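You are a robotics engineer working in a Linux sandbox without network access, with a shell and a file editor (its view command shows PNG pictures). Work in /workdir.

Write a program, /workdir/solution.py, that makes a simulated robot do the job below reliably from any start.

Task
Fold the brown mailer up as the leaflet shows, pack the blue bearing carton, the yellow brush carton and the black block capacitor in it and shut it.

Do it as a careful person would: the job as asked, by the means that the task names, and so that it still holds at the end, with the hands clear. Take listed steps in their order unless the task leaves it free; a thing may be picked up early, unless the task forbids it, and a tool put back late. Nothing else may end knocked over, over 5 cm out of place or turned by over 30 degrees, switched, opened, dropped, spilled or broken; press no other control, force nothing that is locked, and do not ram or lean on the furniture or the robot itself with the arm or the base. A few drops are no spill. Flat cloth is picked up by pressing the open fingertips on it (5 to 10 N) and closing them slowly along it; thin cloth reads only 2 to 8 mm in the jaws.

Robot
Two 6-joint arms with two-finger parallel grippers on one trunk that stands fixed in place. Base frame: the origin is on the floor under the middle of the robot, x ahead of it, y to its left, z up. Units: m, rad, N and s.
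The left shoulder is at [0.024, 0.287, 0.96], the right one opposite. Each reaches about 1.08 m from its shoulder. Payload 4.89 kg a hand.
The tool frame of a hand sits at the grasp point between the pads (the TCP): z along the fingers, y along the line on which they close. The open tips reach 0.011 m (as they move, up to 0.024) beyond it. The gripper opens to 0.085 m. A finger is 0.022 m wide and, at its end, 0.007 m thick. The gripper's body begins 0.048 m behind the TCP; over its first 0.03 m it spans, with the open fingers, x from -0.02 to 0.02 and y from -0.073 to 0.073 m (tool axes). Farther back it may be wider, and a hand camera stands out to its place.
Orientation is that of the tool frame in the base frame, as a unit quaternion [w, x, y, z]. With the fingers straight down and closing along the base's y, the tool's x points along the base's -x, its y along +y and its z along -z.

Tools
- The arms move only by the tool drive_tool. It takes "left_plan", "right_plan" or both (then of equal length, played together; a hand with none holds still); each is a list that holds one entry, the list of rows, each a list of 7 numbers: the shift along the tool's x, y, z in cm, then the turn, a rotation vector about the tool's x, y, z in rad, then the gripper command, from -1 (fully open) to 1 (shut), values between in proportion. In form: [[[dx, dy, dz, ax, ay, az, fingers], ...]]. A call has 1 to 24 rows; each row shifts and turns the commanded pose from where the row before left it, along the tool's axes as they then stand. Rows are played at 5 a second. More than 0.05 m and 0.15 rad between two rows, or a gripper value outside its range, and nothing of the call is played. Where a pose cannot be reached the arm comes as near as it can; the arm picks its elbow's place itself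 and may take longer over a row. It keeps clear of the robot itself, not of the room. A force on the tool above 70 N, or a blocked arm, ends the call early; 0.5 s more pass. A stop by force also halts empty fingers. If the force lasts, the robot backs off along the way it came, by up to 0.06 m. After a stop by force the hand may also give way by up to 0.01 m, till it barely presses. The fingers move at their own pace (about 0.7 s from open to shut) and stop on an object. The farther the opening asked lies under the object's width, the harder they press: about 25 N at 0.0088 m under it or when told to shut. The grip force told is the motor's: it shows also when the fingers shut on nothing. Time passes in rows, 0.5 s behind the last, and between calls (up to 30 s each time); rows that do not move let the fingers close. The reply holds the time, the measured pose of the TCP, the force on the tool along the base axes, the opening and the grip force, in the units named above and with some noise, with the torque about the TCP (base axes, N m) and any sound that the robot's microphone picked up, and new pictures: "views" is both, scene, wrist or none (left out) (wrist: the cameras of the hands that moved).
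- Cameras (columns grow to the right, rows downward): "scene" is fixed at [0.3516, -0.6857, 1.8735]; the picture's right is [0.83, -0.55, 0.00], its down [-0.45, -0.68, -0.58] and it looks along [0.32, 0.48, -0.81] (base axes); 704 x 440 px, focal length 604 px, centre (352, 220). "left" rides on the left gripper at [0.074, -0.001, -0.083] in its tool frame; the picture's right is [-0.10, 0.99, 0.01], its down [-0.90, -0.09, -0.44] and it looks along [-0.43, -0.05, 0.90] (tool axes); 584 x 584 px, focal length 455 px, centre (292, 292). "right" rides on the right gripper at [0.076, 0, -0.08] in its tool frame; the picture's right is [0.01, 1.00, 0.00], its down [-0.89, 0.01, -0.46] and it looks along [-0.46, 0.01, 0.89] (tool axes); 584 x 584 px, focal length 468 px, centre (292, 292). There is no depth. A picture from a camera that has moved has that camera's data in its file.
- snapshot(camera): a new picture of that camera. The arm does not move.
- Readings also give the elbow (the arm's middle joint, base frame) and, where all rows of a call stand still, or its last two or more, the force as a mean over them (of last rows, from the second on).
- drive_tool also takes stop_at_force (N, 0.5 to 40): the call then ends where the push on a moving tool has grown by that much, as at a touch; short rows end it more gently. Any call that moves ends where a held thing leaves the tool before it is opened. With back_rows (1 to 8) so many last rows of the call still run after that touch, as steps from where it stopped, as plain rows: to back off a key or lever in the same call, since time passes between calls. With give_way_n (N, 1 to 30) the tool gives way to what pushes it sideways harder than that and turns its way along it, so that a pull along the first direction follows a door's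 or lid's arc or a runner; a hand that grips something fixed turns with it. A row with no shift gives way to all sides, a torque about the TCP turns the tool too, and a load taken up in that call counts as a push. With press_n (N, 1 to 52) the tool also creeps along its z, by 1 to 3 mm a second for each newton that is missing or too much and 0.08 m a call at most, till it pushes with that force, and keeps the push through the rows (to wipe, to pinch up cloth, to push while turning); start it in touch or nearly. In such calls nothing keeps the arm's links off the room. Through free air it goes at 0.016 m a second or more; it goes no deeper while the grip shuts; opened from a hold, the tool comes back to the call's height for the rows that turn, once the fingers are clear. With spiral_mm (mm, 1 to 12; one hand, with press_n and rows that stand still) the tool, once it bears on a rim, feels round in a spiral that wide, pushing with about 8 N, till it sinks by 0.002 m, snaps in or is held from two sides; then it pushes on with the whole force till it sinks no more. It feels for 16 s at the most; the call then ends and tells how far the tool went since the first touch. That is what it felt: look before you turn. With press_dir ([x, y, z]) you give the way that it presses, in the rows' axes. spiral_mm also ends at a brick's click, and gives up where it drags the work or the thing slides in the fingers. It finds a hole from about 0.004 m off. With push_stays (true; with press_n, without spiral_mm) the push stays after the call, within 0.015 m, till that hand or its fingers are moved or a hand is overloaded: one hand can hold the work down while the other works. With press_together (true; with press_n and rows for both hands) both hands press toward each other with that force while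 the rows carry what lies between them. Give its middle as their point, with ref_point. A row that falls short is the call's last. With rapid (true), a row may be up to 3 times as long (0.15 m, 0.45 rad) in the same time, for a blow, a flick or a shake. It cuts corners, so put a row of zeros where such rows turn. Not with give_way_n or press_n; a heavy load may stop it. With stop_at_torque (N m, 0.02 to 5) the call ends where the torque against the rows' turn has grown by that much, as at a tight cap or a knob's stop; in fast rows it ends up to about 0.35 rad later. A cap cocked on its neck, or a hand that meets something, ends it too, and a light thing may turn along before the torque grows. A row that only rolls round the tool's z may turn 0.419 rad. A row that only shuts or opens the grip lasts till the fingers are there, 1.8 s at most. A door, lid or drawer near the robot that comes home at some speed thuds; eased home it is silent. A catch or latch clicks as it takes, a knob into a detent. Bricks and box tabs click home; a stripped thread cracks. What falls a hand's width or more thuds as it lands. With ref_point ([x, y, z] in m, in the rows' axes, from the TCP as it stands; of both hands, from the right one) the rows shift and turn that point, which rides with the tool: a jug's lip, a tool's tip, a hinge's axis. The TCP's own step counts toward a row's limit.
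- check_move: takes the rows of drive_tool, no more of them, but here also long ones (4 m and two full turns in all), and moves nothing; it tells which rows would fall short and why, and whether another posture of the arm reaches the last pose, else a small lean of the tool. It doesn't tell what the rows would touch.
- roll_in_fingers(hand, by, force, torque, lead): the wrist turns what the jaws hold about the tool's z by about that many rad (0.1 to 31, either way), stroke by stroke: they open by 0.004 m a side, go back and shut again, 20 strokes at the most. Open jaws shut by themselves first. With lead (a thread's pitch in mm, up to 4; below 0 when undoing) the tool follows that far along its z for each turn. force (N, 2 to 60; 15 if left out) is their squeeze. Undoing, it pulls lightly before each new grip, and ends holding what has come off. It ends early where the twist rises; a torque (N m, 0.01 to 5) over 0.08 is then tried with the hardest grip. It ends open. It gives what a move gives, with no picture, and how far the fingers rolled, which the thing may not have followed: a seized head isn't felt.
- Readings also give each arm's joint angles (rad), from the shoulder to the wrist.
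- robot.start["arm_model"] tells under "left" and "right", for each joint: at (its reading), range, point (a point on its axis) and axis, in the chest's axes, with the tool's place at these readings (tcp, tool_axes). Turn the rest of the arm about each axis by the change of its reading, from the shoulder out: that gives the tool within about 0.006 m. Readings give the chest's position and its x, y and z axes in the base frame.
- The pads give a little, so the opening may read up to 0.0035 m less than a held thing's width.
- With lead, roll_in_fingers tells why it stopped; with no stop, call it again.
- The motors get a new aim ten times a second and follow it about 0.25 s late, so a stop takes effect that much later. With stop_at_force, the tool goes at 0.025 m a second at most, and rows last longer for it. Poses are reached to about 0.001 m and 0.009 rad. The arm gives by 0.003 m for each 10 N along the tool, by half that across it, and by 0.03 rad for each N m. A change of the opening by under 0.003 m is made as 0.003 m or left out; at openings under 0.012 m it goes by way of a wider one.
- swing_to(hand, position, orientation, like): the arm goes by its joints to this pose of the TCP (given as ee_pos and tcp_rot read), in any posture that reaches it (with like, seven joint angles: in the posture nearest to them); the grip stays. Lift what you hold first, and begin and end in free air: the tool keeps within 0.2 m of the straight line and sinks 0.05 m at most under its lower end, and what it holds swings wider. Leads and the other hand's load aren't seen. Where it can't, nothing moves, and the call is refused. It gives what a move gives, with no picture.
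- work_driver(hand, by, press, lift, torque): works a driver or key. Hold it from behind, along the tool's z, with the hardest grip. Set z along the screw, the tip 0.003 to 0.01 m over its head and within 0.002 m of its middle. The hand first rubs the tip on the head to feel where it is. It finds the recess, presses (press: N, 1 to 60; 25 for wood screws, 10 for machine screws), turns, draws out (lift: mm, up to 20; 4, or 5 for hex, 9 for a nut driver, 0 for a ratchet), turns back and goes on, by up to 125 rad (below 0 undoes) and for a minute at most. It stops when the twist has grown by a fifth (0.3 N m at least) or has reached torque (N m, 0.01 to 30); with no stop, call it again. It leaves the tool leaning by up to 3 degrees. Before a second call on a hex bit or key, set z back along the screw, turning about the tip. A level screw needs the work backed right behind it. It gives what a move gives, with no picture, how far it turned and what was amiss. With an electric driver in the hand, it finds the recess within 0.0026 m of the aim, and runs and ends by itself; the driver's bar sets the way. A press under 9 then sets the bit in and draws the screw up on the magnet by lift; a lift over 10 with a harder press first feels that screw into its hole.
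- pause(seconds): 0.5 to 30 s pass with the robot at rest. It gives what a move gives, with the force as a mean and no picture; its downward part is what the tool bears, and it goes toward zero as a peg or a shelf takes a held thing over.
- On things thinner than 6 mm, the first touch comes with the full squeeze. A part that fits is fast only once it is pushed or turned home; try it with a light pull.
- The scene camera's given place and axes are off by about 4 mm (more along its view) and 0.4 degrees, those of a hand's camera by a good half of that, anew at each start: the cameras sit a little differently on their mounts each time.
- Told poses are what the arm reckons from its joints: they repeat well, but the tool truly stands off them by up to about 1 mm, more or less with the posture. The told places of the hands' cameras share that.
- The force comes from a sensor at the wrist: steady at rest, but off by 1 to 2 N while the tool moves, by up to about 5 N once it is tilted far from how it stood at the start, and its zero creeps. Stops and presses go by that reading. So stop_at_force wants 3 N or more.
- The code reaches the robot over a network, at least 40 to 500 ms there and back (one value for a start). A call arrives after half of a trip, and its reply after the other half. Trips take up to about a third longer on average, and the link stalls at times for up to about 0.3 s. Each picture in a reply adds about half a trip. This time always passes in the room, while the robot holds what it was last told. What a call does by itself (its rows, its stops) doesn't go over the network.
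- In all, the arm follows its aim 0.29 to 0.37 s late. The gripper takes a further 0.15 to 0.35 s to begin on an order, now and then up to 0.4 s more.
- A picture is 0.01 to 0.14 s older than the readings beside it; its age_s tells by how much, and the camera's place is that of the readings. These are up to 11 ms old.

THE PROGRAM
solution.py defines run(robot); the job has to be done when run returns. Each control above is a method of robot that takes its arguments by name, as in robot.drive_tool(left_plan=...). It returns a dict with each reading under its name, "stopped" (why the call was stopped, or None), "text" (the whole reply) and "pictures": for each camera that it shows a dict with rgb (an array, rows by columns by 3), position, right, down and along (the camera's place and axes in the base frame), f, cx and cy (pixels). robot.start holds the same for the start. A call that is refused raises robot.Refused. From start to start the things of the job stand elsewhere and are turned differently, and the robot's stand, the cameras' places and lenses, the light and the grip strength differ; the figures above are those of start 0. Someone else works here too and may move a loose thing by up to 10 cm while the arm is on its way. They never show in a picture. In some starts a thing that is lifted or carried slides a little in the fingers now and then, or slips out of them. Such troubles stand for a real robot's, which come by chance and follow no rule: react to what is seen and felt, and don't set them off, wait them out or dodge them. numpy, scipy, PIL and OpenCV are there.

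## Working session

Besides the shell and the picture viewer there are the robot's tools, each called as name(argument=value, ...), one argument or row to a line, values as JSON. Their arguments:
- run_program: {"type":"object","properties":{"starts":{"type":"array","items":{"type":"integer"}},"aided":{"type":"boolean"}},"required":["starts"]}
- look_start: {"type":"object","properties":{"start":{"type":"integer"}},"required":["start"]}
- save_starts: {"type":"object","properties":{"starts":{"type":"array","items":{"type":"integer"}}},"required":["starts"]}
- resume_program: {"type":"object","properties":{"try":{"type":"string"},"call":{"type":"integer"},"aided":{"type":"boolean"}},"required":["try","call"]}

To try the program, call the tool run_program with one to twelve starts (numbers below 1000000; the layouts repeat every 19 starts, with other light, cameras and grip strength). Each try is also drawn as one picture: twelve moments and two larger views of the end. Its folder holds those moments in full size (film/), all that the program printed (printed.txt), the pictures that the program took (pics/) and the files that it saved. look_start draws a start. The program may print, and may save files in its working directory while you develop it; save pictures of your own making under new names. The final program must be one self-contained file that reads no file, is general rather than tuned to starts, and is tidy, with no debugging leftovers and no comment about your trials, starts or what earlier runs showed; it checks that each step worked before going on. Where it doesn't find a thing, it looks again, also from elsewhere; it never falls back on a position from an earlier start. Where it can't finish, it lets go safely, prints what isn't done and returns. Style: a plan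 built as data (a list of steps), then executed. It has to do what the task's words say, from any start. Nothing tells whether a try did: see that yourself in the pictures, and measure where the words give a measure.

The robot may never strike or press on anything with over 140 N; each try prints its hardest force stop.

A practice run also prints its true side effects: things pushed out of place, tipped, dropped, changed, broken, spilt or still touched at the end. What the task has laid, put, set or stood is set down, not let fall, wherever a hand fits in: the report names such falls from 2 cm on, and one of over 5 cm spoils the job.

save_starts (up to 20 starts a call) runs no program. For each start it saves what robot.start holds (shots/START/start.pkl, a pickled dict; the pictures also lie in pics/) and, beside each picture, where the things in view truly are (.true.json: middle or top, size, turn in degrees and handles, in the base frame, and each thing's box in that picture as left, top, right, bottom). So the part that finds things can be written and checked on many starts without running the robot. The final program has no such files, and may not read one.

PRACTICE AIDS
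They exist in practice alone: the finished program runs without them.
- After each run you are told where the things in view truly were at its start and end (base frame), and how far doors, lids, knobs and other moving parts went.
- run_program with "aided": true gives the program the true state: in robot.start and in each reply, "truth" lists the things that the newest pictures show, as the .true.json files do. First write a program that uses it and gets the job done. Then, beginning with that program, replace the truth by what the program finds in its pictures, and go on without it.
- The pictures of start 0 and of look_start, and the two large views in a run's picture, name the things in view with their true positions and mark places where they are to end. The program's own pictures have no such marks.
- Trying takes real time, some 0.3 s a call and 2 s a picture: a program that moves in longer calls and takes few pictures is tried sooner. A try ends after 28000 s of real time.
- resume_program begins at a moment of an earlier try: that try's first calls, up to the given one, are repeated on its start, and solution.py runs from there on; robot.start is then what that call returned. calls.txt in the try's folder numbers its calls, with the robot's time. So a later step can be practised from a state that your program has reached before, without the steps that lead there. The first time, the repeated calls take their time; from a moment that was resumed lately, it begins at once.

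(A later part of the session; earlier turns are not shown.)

run_program(
  starts=[2,8,13,16],
  aided=true,
)

```text
start 2: the program ran to its end; ended at 599 s after 304 calls; force stops 0; side effects: none; picture: runs/045_start2/film.png
truly, at the start (base frame, m): brown mailer middle [0.754, 0.079, 0.734], turned -93.0 degrees; blue bearing carton middle [0.751, -0.232, 0.75], turned 27.0 degrees; brown mailer inside top [0.758, 0.079, 0.736], turned -93.0 degrees; yellow brush carton middle [0.865, -0.22, 0.75], turned -170.0 degrees; black block capacitor middle [0.938, -0.157, 0.75], turned 130.0 degrees; brown mailer left inner wall middle [0.764, 0.29, 0.734], turned to -0.0 degrees (shut 90.0, open 0.0); brown mailer left wall top middle [0.763, 0.252, 0.734], turned to -0.0 degrees (shut 90.0, open 0.0); brown mailer left outer wall middle [0.76, 0.213, 0.734], turned to -0.0 degrees (shut 90.0, open 0.0); brown mailer left front ear middle [0.684, 0.196, 0.734], turned to -0.0 degrees (shut 90.0, open 0.0); brown mailer left back ear middle [0.834, 0.188, 0.734], turned to 0.0 degrees (shut 90.0, open 0.0); brown mailer front wall middle [0.677, 0.083, 0.734], turned to -0.0 degrees (shut 90.0, open 0.0); brown mailer left lid wing middle [0.91, 0.183, 0.734], turned to 0.0 degrees (shut 90.0, open 0.0); brown mailer right inner wall middle [0.743, -0.131, 0.734], turned to -0.0 degrees (shut 90.0, open 0.0); brown mailer back wall middle [0.831, 0.075, 0.734], turned to -0.0 degrees (shut 90.0, open 0.0); brown mailer right wall top middle [0.745, -0.093, 0.734], turned to -0.0 degrees (shut 90.0, open 0.0); order board middle [0.855, -0.201, 0.738], turned -71.0 degrees
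truly, at the end (base frame, m): brown mailer middle [0.715, 0.144, 0.734], turned -127.0 degrees; blue bearing carton middle [0.751, -0.232, 0.75], turned 27.0 degrees; black block capacitor middle [0.713, -0.052, 0.741], turned 180.0 degrees; brown mailer left wall top middle [0.773, 0.219, 0.805], turned to 93.9 degrees (shut 90.0, open 0.0); brown mailer right wall top middle [0.657, 0.068, 0.805], turned to 94.5 degrees (shut 90.0, open 0.0); brown mailer left front ear middle [0.754, 0.234, 0.768], turned to 89.3 degrees (shut 90.0, open 0.0); brown mailer left outer wall middle [0.775, 0.222, 0.77], turned to 89.6 degrees (shut 90.0, open 0.0); brown mailer left lid wing middle [0.77, 0.21, 0.779], turned to 91.2 degrees (shut 90.0, open 0.0); brown mailer right front ear middle [0.638, 0.083, 0.768], turned to 89.3 degrees (shut 90.0, open 0.0); brown mailer right outer wall middle [0.655, 0.066, 0.77], turned to 89.6 degrees (shut 90.0, open 0.0); brown mailer right lid wing middle [0.665, 0.073, 0.779], turned to 91.5 degrees (shut 90.0, open 0.0); brown mailer left inner wall middle [0.771, 0.216, 0.77], turned to 85.5 degrees (shut 90.0, open 0.0); brown mailer right inner wall middle [0.66, 0.071, 0.77], turned to 85.0 degrees (shut 90.0, open 0.0); brown mailer lid middle [0.715, 0.144, 0.804], turned to 91.3 degrees (shut 90.0, open 0.0); brown mailer tuck flap middle [0.684, 0.167, 0.77], turned to 88.3 degrees (shut 90.0, open 0.0); brown mailer front wall middle [0.682, 0.169, 0.77], turned to 89.3 degrees (shut 90.0, open 0.0)
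truly, parts that move: brown mailer left inner wall turns from 90 (shut) to 0 (open) degrees: -0 at the start, -0 to 109.5 on the way, 85.5 at the end; brown mailer left wall top turns from 90 (shut) to 0 (open) degrees: -0 at the start, -0 to 99.7 on the way, 93.9 at the end; brown mailer left outer wall turns from 90 (shut) to 0 (open) degrees: -0 at the start, -0 to 90.3 on the way, 89.6 at the end; brown mailer left front ear turns from 90 (shut) to 0 (open) degrees: -0 at the start, -0 to 133.6 on the way, 89.3 at the end; brown mailer left back ear turns from 90 (shut) to 0 (open) degrees: 0 at the start, 0 to 130.4 on the way, 89.3 at the end; brown mailer front wall turns from 90 (shut) to 0 (open) degrees: -0 at the start, -0 to 116 on the way, 89.3 at the end; brown mailer left lid wing turns from 90 (shut) to 0 (open) degrees: 0 at the start, 0 to 156 on the way, 91.2 at the end; brown mailer right inner wall turns from 90 (shut) to 0 (open) degrees: -0 at the start, -0 to 109.8 on the way, 85 at the end
BW=90 LW=91 RW=92
drop t 500.5 L[ 8.3 113.2 167.8] F[-0.4 -0. -1.6] w0.0 R[ -81.2 -115.6 156.3] F[-0.7 -0.2 0.2] w29.9
     box [0.  0.  1.3] -37.0 0 LW=91 RW=92
     frame [714.  143.  732.7] -37.0
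hold t 508.7 L[ 1.2 103.3 71.9] F[-2.2 0.6 27.5] w56.3 R[ -81.8 -116.1 156.9] F[-0.4 -0.1 -0.4] w29.9
grip t 514.8 L[ 1.6 103.5 71.9] F[-2.4 1. 25.9] w56.0 R[ 40.2 -11.1 186.8] F[ 0. -1.5 1.7] w2.9
bent t 518.2 L[ 1.5 104.  72. ] F[-2.4 1.8 25.7] w56.0 R[ 1.8 -11.3 171.4] F[-1.5 -3.9 0.7] w3.2
     box [-0.6  0.8  5.3] -38.0 2 FW=90 BW=90 LID=8 TUCK=51 LW=91 RW=92
off t 527.0 L[ 1.7 103.5 71.8] F[-1.8 0.2 25.5] w56.0 R[ -6.3 -11.1 224.3] F[-0.4 -0.2 0. ] w40.0
     box [0.2 1.4 4.3] -38.0 1 FW=90 BW=90 TUCK=27 LW=91 RW=92
above t 531.4 L[ 1.6 103.4 71.7] F[-1.  0.4 25.9] w56.3 R[ 13.3 -11.2 217.1] F[-0.1 0.2 -0.2] w0.0
     box [0.2 1.4 4.3] -38.0 1 FW=90 BW=90 TUCK=27 LW=91 RW=92
up t 540.3 L[ 1.8 103.6 71.7] F[-0.4 0.2 25.9] w56.3 R[ 8.8 -11.2 200.1] F[-0.6 -0.3 -0.1] w0.0
     box [0.2 1.4 3.3] -38.0 1 FW=90 BW=90 TUCK=59 LW=91 RW=92
ready t 544.5 L[ 1.8 103.8 71.7] F[ 0.3 0.3 25.1] w56.3 R[ 23.6 -10.8 185.1] F[-0.5 -0.3 0.2] w51.6
t1 t 547.4 L[ 1.7 102.8 71.9] F[-0.1 -1.6 25.7] w56.3 R[ 13.8 -10.6 140. ] F[-0.9 -1.3 2.3] w45.2
     box [1.  2.  2.3] -38.0 0 FW=90 BW=90 LID=6 TUCK=102 LW=91 RW=92
   ! ['stopped in row 7 (right hand): the held thing left the tool; the commanded pose is now the measured one']
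t2 t 553.4 L[ 1.2 102.7 71.5] F[-0.9 -1.7 29.5] w56.3 R[ 4.2 -10.2 115.5] F[ 0.5 -1.3 6.7] w38.3
     box [0.2 1.4 1.3] -37.0 0 FW=90 BW=91 LID=21 TUCK=121 LW=91 RW=92
t3 t 556.1 L[ 1.2 102.7 71.5] F[-0.9 -2. 29. ] w56.3 R[ -8.2 -10.1 98.6] F[-0.3 0.9 4.4] w38.3
     box [0.2 1.4 1.3] -37.0 0 FW=90 BW=91 LID=42 TUCK=122 LW=91 RW=92
t4 t 558.3 L[ 1.3 102.8 71.5] F[-0.7 -1.6 29.1] w56.3 R[-12.5 -9.8 87.6] F[-0.8 -1.1 4.1] w38.3
     box [0.2 1.4 1.3] -37.0 0 FW=90 BW=91 LID=55 TUCK=122 LW=91 RW=92
t5 t 561.6 L[ 1.2 102.8 71.5] F[-1. -1.8 29.2] w56.3 R[-24.1 -9.7 73.6] F[-1.5 -0.7 4.5] w39.1
     box [0.2 1.4 1.3] -37.0 0 FW=89 BW=91 LID=92 TUCK=88 LW=91 RW=92
t6 t 563.6 L[ 1.3 102.8 71.5] F[-0.7 -1.3 28.8] w56.3 R[-20.5 -9.7 71.6] F[ 3.8 -1.6 13.3] w40.3
     box [0.2 1.4 1.3] -37.0 0 FW=89 BW=91 LID=92 TUCK=88 LW=91 RW=92
     box [0.2 1.4 2.3] -37.0 0 FW=89 BW=91 LID=91 TUCK=88 LW=91 RW=92
clear t 587.0 L[-30.5 173.9 148.7] F[ 0. -0.4 -0.8] w84.7 R[ -31.1 -174.6 148.5] F[-0.5 -0.7 0. ] w85.3
     box [0.2 1.4 1.3] -37.0 0 FW=89 LID=91 TUCK=88 LW=91 RW=92

start 8: the program ran to its end; ended at 552 s after 310 calls; force stops 0; side effects: none; picture: runs/045_start8/film.png
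truly, at the start (base frame, m): brown mailer middle [0.782, -0.064, 0.74], turned -76.0 degrees; blue bearing carton middle [0.727, -0.359, 0.755], turned 149.0 degrees; brown mailer inside top [0.785, -0.063, 0.741], turned -76.0 degrees; yellow brush carton middle [0.796, -0.373, 0.755], turned 72.0 degrees; black block capacitor middle [0.899, -0.392, 0.755], turned -2.0 degrees; brown mailer left front ear middle [0.682, 0.028, 0.74], turned to -0.0 degrees (shut 90.0, open 0.0); brown mailer left wall top middle [0.74, 0.104, 0.74], turned to -0.0 degrees (shut 90.0, open 0.0); brown mailer left outer wall middle [0.749, 0.066, 0.74], turned to -0.0 degrees (shut 90.0, open 0.0); brown mailer left inner wall middle [0.731, 0.141, 0.74], turned to -0.0 degrees (shut 90.0, open 0.0); brown mailer front wall middle [0.707, -0.082, 0.74], turned to -0.0 degrees (shut 90.0, open 0.0); brown mailer right front ear middle [0.736, -0.191, 0.74], turned to -0.0 degrees (shut 90.0, open 0.0); order board middle [0.81, -0.375, 0.743], turned -113.0 degrees; brown mailer left back ear middle [0.828, 0.064, 0.74], turned to 0.0 degrees (shut 90.0, open 0.0); brown mailer right inner wall middle [0.832, -0.268, 0.74], turned to -0.0 degrees (shut 90.0, open 0.0); brown mailer right wall top middle [0.823, -0.231, 0.74], turned to -0.0 degrees (shut 90.0, open 0.0); brown mailer back wall middle [0.857, -0.045, 0.74], turned to -0.0 degrees (shut 90.0, open 0.0)
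truly, at the end (base frame, m): brown mailer left wall top middle [0.759, -0.024, 0.81], turned to 93.0 degrees (shut 90.0, open 0.0); brown mailer right wall top middle [0.736, -0.213, 0.81], turned to 92.4 degrees (shut 90.0, open 0.0); brown mailer left outer wall middle [0.759, -0.021, 0.775], turned to 89.6 degrees (shut 90.0, open 0.0); brown mailer left front ear middle [0.735, -0.022, 0.773], turned to 89.3 degrees (shut 90.0, open 0.0); brown mailer left lid wing middle [0.761, -0.033, 0.784], turned to 91.2 degrees (shut 90.0, open 0.0); brown mailer right front ear middle [0.712, -0.21, 0.773], turned to 89.3 degrees (shut 90.0, open 0.0); brown mailer right outer wall middle [0.735, -0.217, 0.775], turned to 89.6 degrees (shut 90.0, open 0.0); brown mailer right lid wing middle [0.74, -0.206, 0.784], turned to 89.2 degrees (shut 90.0, open 0.0); brown mailer left inner wall middle [0.758, -0.028, 0.776], turned to 86.4 degrees (shut 90.0, open 0.0); brown mailer right inner wall middle [0.736, -0.21, 0.776], turned to 87.1 degrees (shut 90.0, open 0.0); brown mailer lid middle [0.747, -0.119, 0.809], turned to 91.3 degrees (shut 90.0, open 0.0); order board middle [0.81, -0.375, 0.743], turned -113.0 degrees; brown mailer tuck flap middle [0.709, -0.114, 0.775], turned to 88.3 degrees (shut 90.0, open 0.0); brown mailer front wall middle [0.706, -0.114, 0.775], turned to 89.3 degrees (shut 90.0, open 0.0); brown mailer back wall middle [0.788, -0.124, 0.775], turned to 91.1 degrees (shut 90.0, open 0.0)
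truly, parts that move: brown mailer left front ear turns from 90 (shut) to 0 (open) degrees: -0 at the start, -0 to 133.3 on the way, 89.3 at the end; brown mailer left wall top turns from 90 (shut) to 0 (open) degrees: -0 at the start, -0.1 to 99.6 on the way, 93 at the end; brown mailer left outer wall turns from 90 (shut) to 0 (open) degrees: -0 at the start, -0.1 to 90.3 on the way, 89.6 at the end; brown mailer left inner wall turns from 90 (shut) to 0 (open) degrees: -0 at the start, -0 to 110.2 on the way, 86.4 at the end; brown mailer front wall turns from 90 (shut) to 0 (open) degrees: -0 at the start, -0 to 115.7 on the way, 89.3 at the end; brown mailer right front ear turns from 90 (shut) to 0 (open) degrees: -0 at the start, -0 to 137.3 on the way, 89.3 at the end; brown mailer left back ear turns from 90 (shut) to 0 (open) degrees: 0 at the start, 0 to 132.3 on the way, 89.3 at the end; brown mailer right inner wall turns from 90 (shut) to 0 (open) degrees: -0 at the start, -0 to 99.8 on the way, 87.1 at the end
RW=89
back t 458.5 L[ 6.9 113.7 167.1] F[-1.4 -0.2 -1.5] w0.0 R[-42.3 -56.1 44.9] F[ 0.3 0.3 -0.3] w2.9
     box [0.  0.  2.3] -7.0 0 FW=90 BW=90 LW=91 RW=89
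drop t 463.4 L[ 6.8 113.5 167.6] F[-1.2 0.1 -1.7] w0.0 R[ -81.9 -116.  156.1] F[ 0.3 0.9 -1.3] w30.0
     box [0.  0.  2.3] -7.0 0 LW=91 RW=89
     frame [ 747.  -119.   737.7] -7.0
hold t 470.6 L[ 0.5 101.4 71.6] F[-5.5 0.1 22.8] w55.7 R[ -82.2 -116.  156.4] F[ 0.3 0.8 -0.9] w30.0
grip t 476.4 L[ 0.6 101.8 71.4] F[-5.  1. 22.3] w55.7 R[ 39.4 -12.3 185.7] F[1.1 0.1 0.3] w2.9
bent t 479.6 L[ 0.9 102.3 71.3] F[-4.5 2. 22.1] w55.7 R[ 2. -11.8 169.1] F[4.3 3. 0.1] w3.1
     box [0.9 1.1 2.3] -7.0 0 FW=90 BW=90 LID=7 TUCK=53 LW=91 RW=89
off t 488.5 L[ 1.1 102.3 71.3] F[-4.1 1.9 21.6] w55.7 R[ -6.7 -11.9 223.7] F[ 4.1 2.3 -1.5] w40.1
     box [0.9 1.1 2.3] -7.0 0 FW=90 BW=90 TUCK=27 LW=91 RW=89
above t 492.3 L[ 1.1 102.3 71.3] F[-4.1 1.8 22. ] w55.7 R[ 12.7 -11.7 216.7] F[ 0.2 0.7 -0.4] w0.0
     box [0.9 1.1 2.3] -7.0 0 FW=90 BW=90 TUCK=27 LW=91 RW=89
up t 500.6 L[ 1.2 102.3 71.3] F[-4.1 1.7 21.6] w55.7 R[ 9.4 -11.9 199.5] F[ 0.  0.7 -0.8] w0.0
     box [0.9 1.1 2.3] -7.0 0 FW=90 BW=90 TUCK=59 LW=91 RW=89
ready t 504.2 L[ 1.2 102.3 71.3] F[-4.2 1.6 21.8] w55.7 R[ 23.7 -11.4 185.2] F[ 0.2 0.7 -0.5] w52.1
t1 t 507.0 L[ 1.2 102.3 71.3] F[-4.3 1.7 21.8] w55.7 R[ 14.1 -11.6 139.1] F[-0.  1.8 2.1] w45.1
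     box [0.9 1.1 2.3] -7.0 0 FW=90 BW=90 LID=6 TUCK=100 LW=91 RW=89
t2 t 509.8 L[ 1.2 102.3 71.3] F[-3.9 1.7 21.8] w55.7 R[ 5.1 -11.8 115.6] F[2.6 0.6 4.5] w37.7
     box [0.9 1.1 2.3] -7.0 0 FW=90 BW=91 LID=21 TUCK=121 LW=91 RW=89
t3 t 512.3 L[ 1.2 102.3 71.3] F[-4.1 1.5 21.6] w55.7 R[ -7.2 -11.7 98.9] F[3.6 0.8 3.6] w37.7
     box [0.9 1.1 2.3] -7.0 0 FW=90 BW=91 LID=42 TUCK=123 LW=91 RW=89
t4 t 514.0 L[ 1.1 102.3 71.3] F[-4.1 1.8 21.4] w55.7 R[-11.2 -11.6 88.4] F[2.6 2.3 3.6] w37.7
     box [0.9 1.1 2.3] -7.0 0 FW=90 BW=91 LID=53 TUCK=123 LW=91 RW=89
t5 t 517.7 L[ 1.1 102.3 71.2] F[-4.4 1.9 21.7] w55.7 R[-24.2 -11.6 74.2] F[1. 0.1 3.7] w39.1
     box [0.9 1.1 2.3] -7.0 0 FW=89 BW=91 LID=90 TUCK=89 LW=91 RW=89
t6 t 519.3 L[ 1.1 102.3 71.2] F[-4.1 1.8 21.4] w55.7 R[-20.2 -11.7 71.4] F[ 3.9 0.5 12.5] w40.3
     box [0.9 1.1 2.3] -7.0 0 FW=89 BW=91 LID=92 TUCK=88 LW=91 RW=89
     box [0.9 1.1 2.3] -7.0 0 FW=89 BW=91 LID=91 TUCK=88 LW=91 RW=89
clear t 540.2 L[-30.1 173.7 149.9] F[-1. -0.3 -0.4] w85.2 R[ -30.4 -176.8 149.8] F[ 2.2 1.5 -0.5] w85.2
     box [0.  0.  2.3] -7.0 0 FW=89 BW=91 LID=91 TUCK=88 LW=91 RW=89

start 13: the program ran to its end; ended at 522 s after 303 calls; force stops 0; side effects: none; picture: runs/045_start13/film.png
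truly, at the start (base frame, m): brown mailer middle [0.724, -0.108, 0.728], turned -119.0 degrees; blue bearing carton middle [0.707, -0.412, 0.743], turned 159.0 degrees; brown mailer inside top [0.727, -0.11, 0.729], turned -119.0 degrees; yellow brush carton middle [0.772, -0.442, 0.742], turned 162.0 degrees; black block capacitor middle [0.843, -0.415, 0.742], turned -9.0 degrees; brown mailer left front ear middle [0.713, 0.027, 0.728], turned to -0.0 degrees (shut 90.0, open 0.0); brown mailer front wall middle [0.657, -0.071, 0.728], turned to -0.0 degrees (shut 90.0, open 0.0); brown mailer left outer wall middle [0.789, 0.009, 0.728], turned to -0.0 degrees (shut 90.0, open 0.0); brown mailer left wall top middle [0.808, 0.043, 0.728], turned to -0.0 degrees (shut 90.0, open 0.0); brown mailer left inner wall middle [0.826, 0.076, 0.728], turned to -0.0 degrees (shut 90.0, open 0.0); brown mailer right inner wall middle [0.621, -0.292, 0.728], turned to -0.0 degrees (shut 90.0, open 0.0); brown mailer left back ear middle [0.844, -0.046, 0.728], turned to 0.0 degrees (shut 90.0, open 0.0); brown mailer right wall top middle [0.64, -0.259, 0.728], turned to -0.0 degrees (shut 90.0, open 0.0); brown mailer back wall middle [0.791, -0.146, 0.728], turned to -0.0 degrees (shut 90.0, open 0.0); order board middle [0.78, -0.419, 0.731], turned -88.0 degrees; brown mailer right outer wall middle [0.659, -0.225, 0.728], turned to -0.0 degrees (shut 90.0, open 0.0)
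truly, at the end (base frame, m): brown mailer right wall top middle [0.696, -0.259, 0.799], turned to 93.9 degrees (shut 90.0, open 0.0); brown mailer left wall top middle [0.714, -0.069, 0.799], turned to 91.8 degrees (shut 90.0, open 0.0); brown mailer right lid wing middle [0.7, -0.251, 0.772], turned to 89.2 degrees (shut 90.0, open 0.0); brown mailer right outer wall middle [0.696, -0.262, 0.764], turned to 89.6 degrees (shut 90.0, open 0.0); brown mailer right front ear middle [0.672, -0.256, 0.762], turned to 89.3 degrees (shut 90.0, open 0.0); brown mailer left front ear middle [0.69, -0.067, 0.762], turned to 89.3 degrees (shut 90.0, open 0.0); brown mailer left outer wall middle [0.714, -0.066, 0.764], turned to 89.6 degrees (shut 90.0, open 0.0); brown mailer left lid wing middle [0.716, -0.078, 0.772], turned to 91.1 degrees (shut 90.0, open 0.0); brown mailer left inner wall middle [0.714, -0.073, 0.764], turned to 87.6 degrees (shut 90.0, open 0.0); brown mailer lid middle [0.705, -0.164, 0.797], turned to 91.2 degrees (shut 90.0, open 0.0); brown mailer tuck flap middle [0.666, -0.16, 0.764], turned to 88.4 degrees (shut 90.0, open 0.0); brown mailer front wall middle [0.663, -0.16, 0.763], turned to 89.3 degrees (shut 90.0, open 0.0); order board middle [0.78, -0.419, 0.731], turned -88.0 degrees; brown mailer back wall middle [0.746, -0.168, 0.764], turned to 91.1 degrees (shut 90.0, open 0.0)
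truly, parts that move: brown mailer left front ear turns from 90 (shut) to 0 (open) degrees: -0 at the start, -0 to 134.2 on the way, 89.3 at the end; brown mailer front wall turns from 90 (shut) to 0 (open) degrees: -0 at the start, -0 to 115.9 on the way, 89.3 at the end; brown mailer left outer wall turns from 90 (shut) to 0 (open) degrees: -0 at the start, -0 to 90.3 on the way, 89.6 at the end; brown mailer left wall top turns from 90 (shut) to 0 (open) degrees: -0 at the start, -0 to 99.6 on the way, 91.8 at the end; brown mailer left inner wall turns from 90 (shut) to 0 (open) degrees: -0 at the start, -0 to 110.1 on the way, 87.6 at the end; brown mailer right inner wall turns from 90 (shut) to 0 (open) degrees: -0 at the start, -0 to 109.6 on the way, 85.5 at the end; brown mailer left back ear turns from 90 (shut) to 0 (open) degrees: 0 at the start, 0 to 130.1 on the way, 89.3 at the end; brown mailer right wall top turns from 90 (shut) to 0 (open) degrees: -0 at the start, -0 to 99.6 on the way, 93.9 at the end
drop t 434.2 L[ 8.9 113.9 168.3] F[-0.3 -0.7 -0.8] w0.0 R[ -81.6 -116.4 155.7] F[ 0.1 0.7 -0.3] w30.0
     box [-0.1  1.   2.3] -5.0 0 LW=91 RW=88
     frame [ 705.  -163.   725.7] -5.0
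hold t 441.1 L[ 1.9 101.3 71.1] F[-1.9 -2.1 21.2] w55.5 R[ -81.9 -117.2 155.7] F[0.1 0.5 0.1] w30.0
grip t 445.5 L[ 2. 101.5 71. ] F[-1.9 -1.8 21.5] w55.5 R[ 38.5 -11.3 185.4] F[0.4 0.2 0.3] w3.0
bent t 448.9 L[ 2.2 101.7 70.9] F[-1.5 -2. 20.7] w55.5 R[ 1.5 -11.2 169.5] F[-1.6 -2.1 0.2] w3.0
     box [ 0.1 -1.   2.3] -5.0 0 FW=90 BW=90 LID=8 TUCK=51 LW=91 RW=88
off t 456.5 L[ 2.3 101.7 70.8] F[-0.7 -1.3 20. ] w55.5 R[ -7.6 -11.7 223.2] F[-0.1 -0.9 -0.1] w40.0
     box [ 0.1 -1.   2.3] -5.0 0 FW=90 BW=91 TUCK=26 LW=91 RW=88
above t 460.1 L[ 2.3 101.7 70.8] F[-1.8 -1.3 21. ] w55.5 R[ 12. -11.5 216.7] F[0.1 0.6 0.4] w0.0
     box [ 0.1 -1.   2.3] -5.0 0 FW=90 BW=91 TUCK=26 LW=91 RW=88
up t 468.2 L[ 2.3 101.8 70.8] F[-1.6 -1.2 20.6] w55.5 R[ 8. -11.4 199.7] F[-0.3 0.4 -0.1] w0.0
     box [ 0.1 -1.   2.3] -5.0 0 FW=90 BW=90 TUCK=59 LW=91 RW=88
ready t 472.5 L[ 2.4 101.8 70.8] F[-1.6 -1.3 20.4] w55.5 R[ 22.4 -11.5 184.8] F[0. 0.6 0.3] w52.2
t1 t 475.2 L[ 2.4 101.8 70.8] F[-1.5 -1.3 20.5] w55.5 R[ 12.5 -11.8 138.4] F[-0.3 1.2 2.9] w45.5
     box [ 1.1 -0.9  2.3] -5.0 0 FW=90 BW=90 LID=7 TUCK=101 LW=91 RW=88
   ! ['stopped in row 6 (right hand): the held thing left the tool; the commanded pose is now the measured one']
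t2 t 480.2 L[ 2.2 101.4 70.6] F[-0.9 -1.6 25.3] w55.9 R[ 5.8 -10.3 114.4] F[ 0.7 -0.9 6.2] w38.1
     box [ 0.1 -1.   2.3] -5.0 0 FW=90 BW=91 LID=20 TUCK=124 LW=91 RW=88
t3 t 482.5 L[ 2.2 101.4 70.5] F[-0.8 -1. 25.1] w55.9 R[-6.6 -9.7 98.4] F[ 0.4 -1.3 5.5] w38.5
     box [ 0.1 -1.   2.3] -5.0 0 FW=90 BW=91 LID=41 TUCK=124 LW=91 RW=88
t4 t 484.3 L[ 2.3 101.4 70.5] F[-0.6 -1.4 24.8] w56.2 R[-10.9 -9.8 87.5] F[-2.6 -2.4 5.7] w38.9
     box [ 0.1 -1.   2.3] -5.0 0 FW=90 BW=91 LID=54 TUCK=124 LW=91 RW=89
t5 t 487.8 L[ 2.3 101.4 70.5] F[-0.6 -1.5 24.6] w55.9 R[-23.4 -9.7 74. ] F[0.2 0.8 5.9] w39.6
     box [ 0.1 -1.   2.3] -5.0 0 FW=89 BW=91 LID=92 TUCK=88 LW=91 RW=89
t6 t 489.3 L[ 2.3 101.5 70.5] F[-0.8 -1.5 24.8] w55.9 R[-19.  -9.6 71.5] F[ 5.6 1.2 14.8] w42.2
     box [ 0.1 -1.   2.3] -5.0 0 FW=89 BW=91 LID=92 TUCK=88 LW=91 RW=89
     box [ 0.1 -1.   2.3] -5.0 0 FW=89 BW=91 LID=91 TUCK=88 LW=91 RW=89
clear t 510.5 L[-29.6 174.6 148.9] F[-0.5 -0.1 0.1] w85.1 R[ -29.2 -174.1 148.8] F[0. 0. 0.] w85.1
     box [ 0.1 -1.   2.3] -5.0 0 FW=89 BW=91 LID=91 TUCK=88 LW=91 RW=89

start 16: the program crashed; ended at 381 s after 184 calls; force stops 0; side effects: the hand isn't clear of block capacitor; picture: runs/045_start16/film.png
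truly, at the start (base frame, m): brown mailer middle [0.767, 0.062, 0.73], turned -116.0 degrees; blue bearing carton middle [0.815, -0.211, 0.745], turned 146.0 degrees; brown mailer inside top [0.77, 0.061, 0.731], turned -116.0 degrees; yellow brush carton middle [0.9, -0.241, 0.745], turned -76.0 degrees; black block capacitor middle [0.973, -0.232, 0.745], turned 102.0 degrees; brown mailer front wall middle [0.698, 0.096, 0.73], turned to -0.0 degrees (shut 90.0, open 0.0); brown mailer left front ear middle [0.748, 0.197, 0.73], turned to -0.0 degrees (shut 90.0, open 0.0); brown mailer right front ear middle [0.65, -0.007, 0.73], turned to -0.0 degrees (shut 90.0, open 0.0); brown mailer left outer wall middle [0.825, 0.183, 0.73], turned to -0.0 degrees (shut 90.0, open 0.0); brown mailer left wall top middle [0.842, 0.218, 0.73], turned to -0.0 degrees (shut 90.0, open 0.0); brown mailer right outer wall middle [0.709, -0.058, 0.73], turned to -0.0 degrees (shut 90.0, open 0.0); brown mailer right inner wall middle [0.675, -0.128, 0.73], turned to -0.0 degrees (shut 90.0, open 0.0); brown mailer back wall middle [0.836, 0.029, 0.73], turned to -0.0 degrees (shut 90.0, open 0.0); brown mailer left inner wall middle [0.858, 0.252, 0.73], turned to -0.0 degrees (shut 90.0, open 0.0); brown mailer right wall top middle [0.692, -0.093, 0.73], turned to -0.0 degrees (shut 90.0, open 0.0); brown mailer left back ear middle [0.883, 0.132, 0.73], turned to 0.0 degrees (shut 90.0, open 0.0)
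truly, at the end (base frame, m): brown mailer middle [0.712, -0.001, 0.73], turned -87.0 degrees; blue bearing carton middle [0.815, -0.211, 0.745], turned 146.0 degrees; brown mailer inside top [0.716, -0.001, 0.731], turned -87.0 degrees; yellow brush carton middle [0.708, 0.051, 0.739], turned -177.0 degrees; black block capacitor middle [0.973, -0.232, 0.745], turned 102.0 degrees; order board middle [0.892, -0.233, 0.733], turned -99.0 degrees; brown mailer right lid wing middle [0.812, -0.108, 0.825], turned to 0.0 degrees (shut 90.0, open 0.0); brown mailer left wall top middle [0.707, 0.094, 0.801], turned to 87.2 degrees (shut 90.0, open 0.0); brown mailer left lid wing middle [0.8, 0.116, 0.825], turned to 0.0 degrees (shut 90.0, open 0.0); brown mailer right back ear middle [0.759, -0.094, 0.768], turned to 89.1 degrees (shut 90.0, open 0.0); brown mailer left front ear middle [0.684, 0.093, 0.763], turned to 89.3 degrees (shut 90.0, open 0.0); brown mailer left outer wall middle [0.707, 0.098, 0.765], turned to 89.6 degrees (shut 90.0, open 0.0); brown mailer left inner wall middle [0.708, 0.09, 0.766], turned to 92.2 degrees (shut 90.0, open 0.0); brown mailer left back ear middle [0.749, 0.096, 0.768], turned to 89.1 degrees (shut 90.0, open 0.0); brown mailer right outer wall middle [0.717, -0.099, 0.765], turned to 89.6 degrees (shut 90.0, open 0.0); brown mailer right wall top middle [0.717, -0.096, 0.8], turned to 93.9 degrees (shut 90.0, open 0.0)
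truly, parts that move: brown mailer front wall turns from 90 (shut) to 0 (open) degrees: -0 at the start, -0 to 116 on the way, 90.1 at the end; brown mailer left front ear turns from 90 (shut) to 0 (open) degrees: -0 at the start, -0 to 132.8 on the way, 89.3 at the end; brown mailer right front ear turns from 90 (shut) to 0 (open) degrees: -0 at the start, -0 to 137.5 on the way, 89.3 at the end; brown mailer left outer wall turns from 90 (shut) to 0 (open) degrees: -0 at the start, -1.1 to 90.3 on the way, 89.6 at the end; brown mailer left wall top turns from 90 (shut) to 0 (open) degrees: -0 at the start, -0.2 to 99.6 on the way, 87.2 at the end; brown mailer right outer wall turns from 90 (shut) to 0 (open) degrees: -0 at the start, -0 to 90.3 on the way, 89.6 at the end; brown mailer right inner wall turns from 90 (shut) to 0 (open) degrees: -0 at the start, -0 to 109.5 on the way, 85.5 at the end; brown mailer back wall turns from 90 (shut) to 0 (open) degrees: -0 at the start, -0 to 120 on the way, 61.4 at the end
.0 L[-59.5 259.3 200.2] F[-0.1 -0.2 0.6] w0.0 R[-0.2 51.4 15.9] F[-1.1 -0.  3.9] w34.9
     box [0.  0.  2.3] 3.0 0 FW=90 BW=61
out t 361.9 L[-59.5 259.3 200.2] F[-0.1 -0.2 0.3] w0.0 R[-11.9  2.2 105.6] F[-0.3 0.2 0.1] w41.9
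     box [0.  0.  2.3] 3.0 0 FW=90 BW=61
   at [-1.3 52.1 11.3] -177.0 0
     frame [712.   -1.  727.7] 3.0
     box [0.  0.  2.3] 3.0 0 
black block capacitor [45. 31. 16.] 102.0 0
   ! ['right hand out of reach, approached as far as the arm can: row 12 (row 12: joint 3 at its end (1 is at the shoulder); short by 0.005 m and 0.14 rad)']
   ! ['right hand out of reach, approached as far as the arm can: row 9 (row 9: joint 3 at its end (1 is at the shoulder); short by 0.005 m and 0.017 rad)']
   ! ['right hand out of reach, approached as far as the arm can: row 5 (row 5: joint 3 at its end (1 is at the shoulder); short by 0.004 m and 0.017 rad)']
picked t 377.8 L[-59.5 259.3 200.2] F[-0.8 0.4 0.3] w0.0 R[ 244.7 -244.8  26.3] F[-0.6 -0.2 1. ] w33.9
   ! ['right hand out of reach, approached as far as the arm can: row 1 (row 1: joint 3 at its end (1 is at the shoulder); short by 0.004 m and 0.017 rad)']
   ! ['right hand out of reach, approached as far as the arm can: row 1 (row 1: joint 3 at its end (1 is at the shoulder); short by 0.007 m and 0.017 rad)']
Traceback (most recent call last):
  File "solution.py", line 295, in run
    x=begin(robot);tray(x);pack(x);close(x)
                           ~~~~^^^
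  File "solution.py", line 218, in pack
    R.go(P(45,w),R.at((-15,190,60),(0,0,0),w),R.at((-15,175,95),(0,0,0),w),R.at((-15,0,95),(0,0,0),w),Q(85,0,-wd/2),step=20,tag='over');x.look(R)
    ~~~~^^^^^^^^^^^^^^^^^^^^^^^^^^^^^^^^^^^^^^^^^^^^^^^^^^^^^^^^^^^^^^^^^^^^^^^^^^^^^^^^^^^^^^^^^^^^^^^^^^^^^^^^^^^^^^^^^^^^^^^^^^^^^^^
  File "solution.py", line 29, in go
    def go(s,*poses,**kw): return s.rig.go({s:poses},**kw)
                                  ~~~~~~~~^^^^^^^^^^^^^^^^
  File "solution.py", line 65, in go
    s.st=s.r.drive_tool(**a,**kw)
         ~~~~~~~~~~~~~~^^^^^^^^^^
Refused: row 1 steps farther than a row can; nothing moved
```

```bash
cd /workdir; for s in 2 8 13 16; do echo == $s; grep -E "ears|  wall|!|  rest|   at|^seat|^tight|^level" runs/045_start$s/printed.txt | cut -c1-170; done
```

```text
== 2
     ears 73.5 75.4
     ears 72.7 77.1
level t 171.5 L[-40.7 65.9 47.3] F[ 2.8 -0.7 2. ] w3.2 R[ -28.2 -221.1  12. ] F[-3. -0.2 -1.8] w0.0
     rest 44.2
   ! ['stopped in row 10 (right hand): the held thing left the tool; the commanded pose is now the measured one']
tight t 211.2 L[-41.4 66.  46.7] F[ 0.7 -0.2 2.7] w2.9 R[ -0.1 -94.6 13.4] F[-1.1 0.2 -0.3] w9.3
   ! ['heard: click']
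seat t 220.6 L[-41.5 65.8 46.7] F[ 0.7 -0.3 2.4] w2.9 R[ -0.1 -90.9 73.8] F[-2.4 -0.8 12.3] w0.0
     wall 89.6 94.6 109.8 89.3 89.3
level t 257.9 L[-26.3 222.  12.6] F[-3.6 0.1 -1.7] w0.0 R[-39.9 -64.7 46.7] F[2.5 1.3 2.6] w3.2
     rest 37.8
tight t 297.2 L[ 0.6 95. 12.7] F[ 0.6 0.3 -1. ] w9.3 R[-40.7 -66.  46.4] F[-0.8 -1.5 2.7] w2.9
   ! ['heard: click']
seat t 306.5 L[-0. 90.6 73.7] F[-2.1 0.7 14.2] w0.0 R[-40.8 -65.4 46.4] F[0.9 1. 2.3] w2.9
     wall 90.0 94.9 109.5 89.4 89.3
   at [ 1.4 52.2 11.3] -173.0 0
   at [  2.6 -52.7   8.3] 180.0 0
   ! ['right hand out of reach, approached as far as the arm can: row 6 (row 6: the arm would meet the other arm; short by 0.008 m and 0.035 rad)']
   ! ['right hand out of reach, approached as far as the arm can: row 5 (row 5: the arm would meet the other arm; short by 0.017 m and 0.0 rad)']
   at [ 316.  -266.5   17.3] 27.0 0
   ! ['stopped in row 7 (right hand): the held thing left the tool; the commanded pose is now the measured one']
== 8
   ! ['stopped in row 5 (left hand): the held thing left the tool; the commanded pose is now the measured one']
     ears 73.9 74.6
     ears 73.5 77.0
level t 164.1 L[-41.1 64.6 46.6] F[ 1.6 -0.4 3.1] w3.1 R[ -27.5 -220.5  12.5] F[ 1.3 2.6 -1.9] w0.0
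     rest 37.8
   ! ['stopped in row 10 (right hand): the held thing left the tool; the commanded pose is now the measured one']
   ! ['stopped in row 8 (right hand): the held thing left the tool; the commanded pose is now the measured one']
   ! ['stopped in row 16 (right hand): the held thing left the tool; the commanded pose is now the measured one']
   ! ['heard: click']
tight t 204.0 L[-42.2 66.4 46.4] F[-2.  3.4 3.5] w2.9 R[ -0.2 -94.8 13.6] F[-0.6 -3.5 2.6] w9.1
seat t 212.5 L[-42.1 65.4 46.4] F[-1.1 -0.1 2. ] w2.9 R[ 0.2 -89.7 72.4] F[ 1.2 3.1 10. ] w0.0
     wall 89.6 92.4 99.1 89.9 89.3
level t 245.4 L[-25.6 221.1 12.6] F[-1.9 -1.3 -2.5] w0.0 R[-40.6 -64.4 45.8] F[1.9 0.7 1.2] w3.1
     rest 36.6
   ! ['stopped in row 3 (left hand): the held thing left the tool; the commanded pose is now the measured one']
   ! ['stopped in row 1 (left hand): the held thing left the tool; the commanded pose is now the measured one']
   ! ['stopped in row 5 (left hand): the held thing left the tool; the commanded pose is now the measured one']
tight t 284.6 L[ 0.2 94.3 12.8] F[-2.6 -2.9 2.4] w9.1 R[-41.3 -64.1 45.6] F[0.1 3.4 0.2] w2.9
   ! ['heard: click']
seat t 293.1 L[-0.1 91.2 74.1] F[-2.2 -1.2 14.2] w0.0 R[-41.4 -64.8 45.6] F[ 0.7 0.9 -0.5] w2.9
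     wall 89.6 93.1 110.2 89.4 89.3
   at [ 1.4 54.6 11.3] -7.0 0
   at [  2.  -49.1  11.3] -7.0 0
   at [ 1.1 -0.9 11.3] 173.0 0
== 13
     ears 71.9 74.4
     ears 72.1 77.8
level t 155.4 L[-40.2 66.3 47.5] F[ 1.8 -0.8 2.3] w3.3 R[ -27.2 -220.3  12.1] F[-2. -1.2 -1. ] w0.0
     rest 46.7
   ! ['stopped in row 9 (right hand): the held thing left the tool; the commanded pose is now the measured one']
tight t 192.4 L[-40.  66.7 47. ] F[-0.7 -1.9 4.5] w3.0 R[ -0.2 -95.1 12.9] F[ 0.1 -0.3 0.2] w9.2
   ! ['heard: click']
seat t 200.4 L[-40.  66.7 47. ] F[ 0.4 -1.  4.5] w3.0 R[ -0.3 -91.6 74. ] F[-3.5 -1. 15. ] w0.0
     wall 89.6 94.0 109.6 89.3 89.3
level t 231.8 L[-25. 222.2 12.6] F[-2.8 -0.9 -2.1] w0.0 R[-40.3 -65.4 45.7] F[2.4 0.9 2.1] w3.3
     rest 37.0
tight t 266.4 L[ 1.3 95.3 13.4] F[-0.3 -0.2 -1.2] w9.2 R[-40.5 -65.7 45.6] F[-0.2 -0.3 3.4] w3.0
   ! ['heard: click']
seat t 274.4 L[ 1.5 91.4 74. ] F[-2.3 -0.4 11.5] w0.0 R[-40.6 -65.6 45.5] F[1.1 0.1 2.4] w3.0
     wall 90.0 91.8 110.1 89.4 89.3
   at [ 2.4 53.4 11.3] 175.0 0
   at [  2.4 -50.   11.3] -5.0 0
   at [ 2.   0.2 11.3] 175.0 0
   ! ['stopped in row 6 (right hand): the held thing left the tool; the commanded pose is now the measured one']
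== 16
     ears 72.4 75.3
     ears 72.3 77.5
level t 177.3 L[-40.5 65.6 46.6] F[ 1. -0.6 4.6] w3.2 R[ -28.6 -219.9  11.6] F[-1.8 -0.2 -1.1] w0.0
     rest 47.4
tight t 216.9 L[-40.9 66.2 46.5] F[-0.5 1.4 4.1] w2.9 R[ -1.4 -93.7 12.6] F[ 0.4 -1.9 3.4] w9.3
   ! ['heard: click']
seat t 226.7 L[-40.9 65.8 46.5] F[ 1. -0.6 3.1] w2.9 R[ -2.3 -89.8 74.1] F[-3.1 -1. 15.4] w0.0
     wall 89.6 94.0 109.5 89.7 89.3
level t 265.5 L[-24.8 221.9 13.2] F[-1.7 -0.7 -1.7] w0.0 R[-41.3 -62.9 45.8] F[ 0.3 -0.3 2.9] w3.2
     rest 37.0
tight t 305.2 L[ 1.7 94.5 12.9] F[ 0.6 2.3 -0.2] w9.3 R[-41.5 -63.2 45.3] F[-0.6 -2.2 2.2] w2.9
   ! ['heard: click']
seat t 314.8 L[ 1.8 89.4 74. ] F[-0.7 -3.3 12.5] w0.0 R[-41.6 -62.8 45.3] F[0. 0.6 1.4] w2.9
     wall 90.0 87.2 109.8 89.4 89.3
   at [-1.3 52.1 11.3] -177.0 0
   ! ['right hand out of reach, approached as far as the arm can: row 12 (row 12: joint 3 at its end (1 is at the shoulder); short by 0.005 m and 0.14 rad)']
   ! ['right hand out of reach, approached as far as the arm can: row 9 (row 9: joint 3 at its end (1 is at the shoulder); short by 0.005 m and 0.017 rad)']
   ! ['right hand out of reach, approached as far as the arm can: row 5 (row 5: joint 3 at its end (1 is at the shoulder); short by 0.004 m and 0.017 rad)']
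   ! ['right hand out of reach, approached as far as the arm can: row 1 (row 1: joint 3 at its end (1 is at the shoulder); short by 0.004 m and 0.017 rad)']
   ! ['right hand out of reach, approached as far as the arm can: row 1 (row 1: joint 3 at its end (1 is at the shoulder); short by 0.007 m and 0.017 rad)']
```

```bash
cd /workdir && grep -A22 "at \[ 1.4 52.2" runs/045_start2/printed.txt | cut -c1-170; grep -B3 -A3 -m1 "left the tool" runs/045_start8/printed.txt | cut -c1-170; head -4 runs/045_start13/printed.txt;  head -4 runs/045_start16/printed.txt
```

```text
   at [ 1.4 52.2 11.3] -173.0 0
     frame [704.    0.  732.7] 7.0
     box [0.  0.  1.3] 7.0 0 
black block capacitor [48. 33. 17.] 130.0 0
picked t 362.1 L[-60.5 260.2 199.9] F[-0.3 0. -0.6] w0.0 R[ 212.5 -183.9  15.3] F[0. 0.1 0.1] w32.8
over t 370.6 L[-60.4 260.1 199.8] F[ 0.2 0.6 -0.7] w0.0 R[ 1.4 -0.5 93.9] F[-0.8 -0.4 -0.3] w32.8
     box [-37.4 179.9   3.3] -33.0 3 FW=90 BW=60
low t 373.5 L[-60.4 260.1 199.8] F[ 0.1 0.3 -0.8] w0.0 R[ 1.5 -48.6 29.7] F[ 0.3 -0. -0.2] w32.8
     box [-23.8 175.2  37.3] -37.0 60 FW=90 BW=60
down t 375.7 L[-60.4 260.1 199.8] F[ 0.1 -0.1 -0.8] w0.0 R[ 1.6 -48.8 14.5] F[ 0.2 -0.2 -0.1] w32.8
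     box [-23.8 175.2  37.3] -37.0 60 FW=90 BW=60
out t 382.2 L[-60.5 260.2 199.9] F[-0.1 0.1 -0.4] w0.0 R[-10.7  0.3 103.7] F[-0.1 0.1 -0.4] w40.0
     box [-23.8 175.2  37.3] -37.0 60 FW=90 BW=60
   at [  2.6 -52.7   8.3] 180.0 0
     frame [659.  171.  732.7] -37.0
   ! ['right hand out of reach, approached as far as the arm can: row 6 (row 6: the arm would meet the other arm; short by 0.008 m and 0.035 rad)']
     box [ 0.   0.  37.3] -37.0 60 FW=90 BW=60
blue bearing carton [44. 44. 16.] 27.0 0
picked t 396.4 L[-84.9 36. 199.4] F[-0.4 0.4 -0.3] w0.0 R[ 309.4 -273.9  25.6] F[-0.2 0.7 0.3] w40.0
   ! ['right hand out of reach, approached as far as the arm can: row 5 (row 5: the arm would meet the other arm; short by 0.017 m and 0.0 rad)']
over t 405.6 L[-85.1 36. 199.5] F[-0.4 0.4 -0.5] w0.0 R[-17.8 -17.3 97.6] F[ 0. -0.7 -0.1] w40.0
     box [ 0.   0.  37.3] -37.0 60 FW=90 BW=60
low t 408.4 L[-85.2 35.7 199.7] F[-0.  0.2 -0.5] w0.0 R[ 2.2 0.3 24.3] F[-0.1 -0.2 0.2] w40.0
     frame [782. -64. 738.] 14.0
hold t 8.0 L[7.8 9.3 4.6] F[ 0.4 -0.3 10. ] w70.3 R[ -40.4 -260.4 230.6] F[ 0.1 -0.2 -0.2] w80.4
   ! ['stopped in row 5 (left hand): the held thing left the tool; the commanded pose is now the measured one']
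carried t 12.9 L[9.9 8.6 4.7] F[ 1.4 -2.4 9.9] w70.8 R[ 94.3 -317.9 230.6] F[ 0.2 -0.3 -0.2] w80.4
     box [  7.2 -19.3   2.3] 6.0 0 
     frame [753.  -20.  737.7] 6.0
     frame [ 724. -108.  726.] -29.0
hold t 6.4 L[7.9 9.8 4.3] F[-0.6 -0.7 9.2] w70.7 R[ -40.4 -260.3 230.4] F[-0.1 -0.3 -0.2] w80.3
carried t 8.9 L[8.2 8.3 4.5] F[ 0.7 -4.1 7. ] w71.0 R[-117.4 -287.6 230.4] F[-0.2 -0.2 -0.3] w80.3
     box [  7.4 -21.4   2.3] -23.0 0 
     frame [767.  62. 728.] -26.0
hold t 7.3 L[ 7.4 10.5 4.5] F[-3.4 -0.5 10.9] w70.4 R[ -40.8 -259.8 230.5] F[ 0.2 -0.1 -0.2] w80.3
carried t 10.5 L[9.3 9.5 4.8] F[ 3. -2.5 10.5] w70.4 R[ -93.3 -254.  230.4] F[-0. -0.1 -0.2] w80.3
     box [12.  -9.6  2.3] -12.0 0 
```

```bash
cd /workdir
cat > /tmp/c.py <<'E'
import cv2,numpy as np,glob
rows=[]
for s,idx in((13,(0,3,9,20)),(8,(0,4,12,24)),(2,(0,3,10,22))):
    fs=[f'/workdir/runs/045_start{s}/pics/000_scene.png']+[sorted(glob.glob(f'/workdir/runs/045_start{s}/pics/*{c}.png'))[i] for c,i in zip(('left','left','right','right'),idx)]
    a=[];b=[]
    for f in fs:
        im=cv2.imread(f) if cv2.imread(f) is not None else cv2.imread(f'/workdir/shots/{s}/pics/000_scene.png')
        L=np.log(cv2.GaussianBlur(im.astype(np.float32),(0,0),.8)+4)
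        rg=L[...,2]-L[...,1];gb=L[...,1]-L[...,0]
        v=np.dstack([128-gb*250,128-rg*450,128+rg*450]).clip(0,255).astype(np.uint8)
        a.append(cv2.resize(im,(260,230),interpolation=cv2.INTER_AREA));b.append(cv2.resize(v,(260,230),interpolation=cv2.INTER_NEAREST))
    rows+=[np.hstack(a),np.hstack(b)]
cv2.imwrite('/tmp/a.png',np.vstack(rows))
E
python3 /tmp/c.py 2>/dev/null
```

```text
(no output)
```

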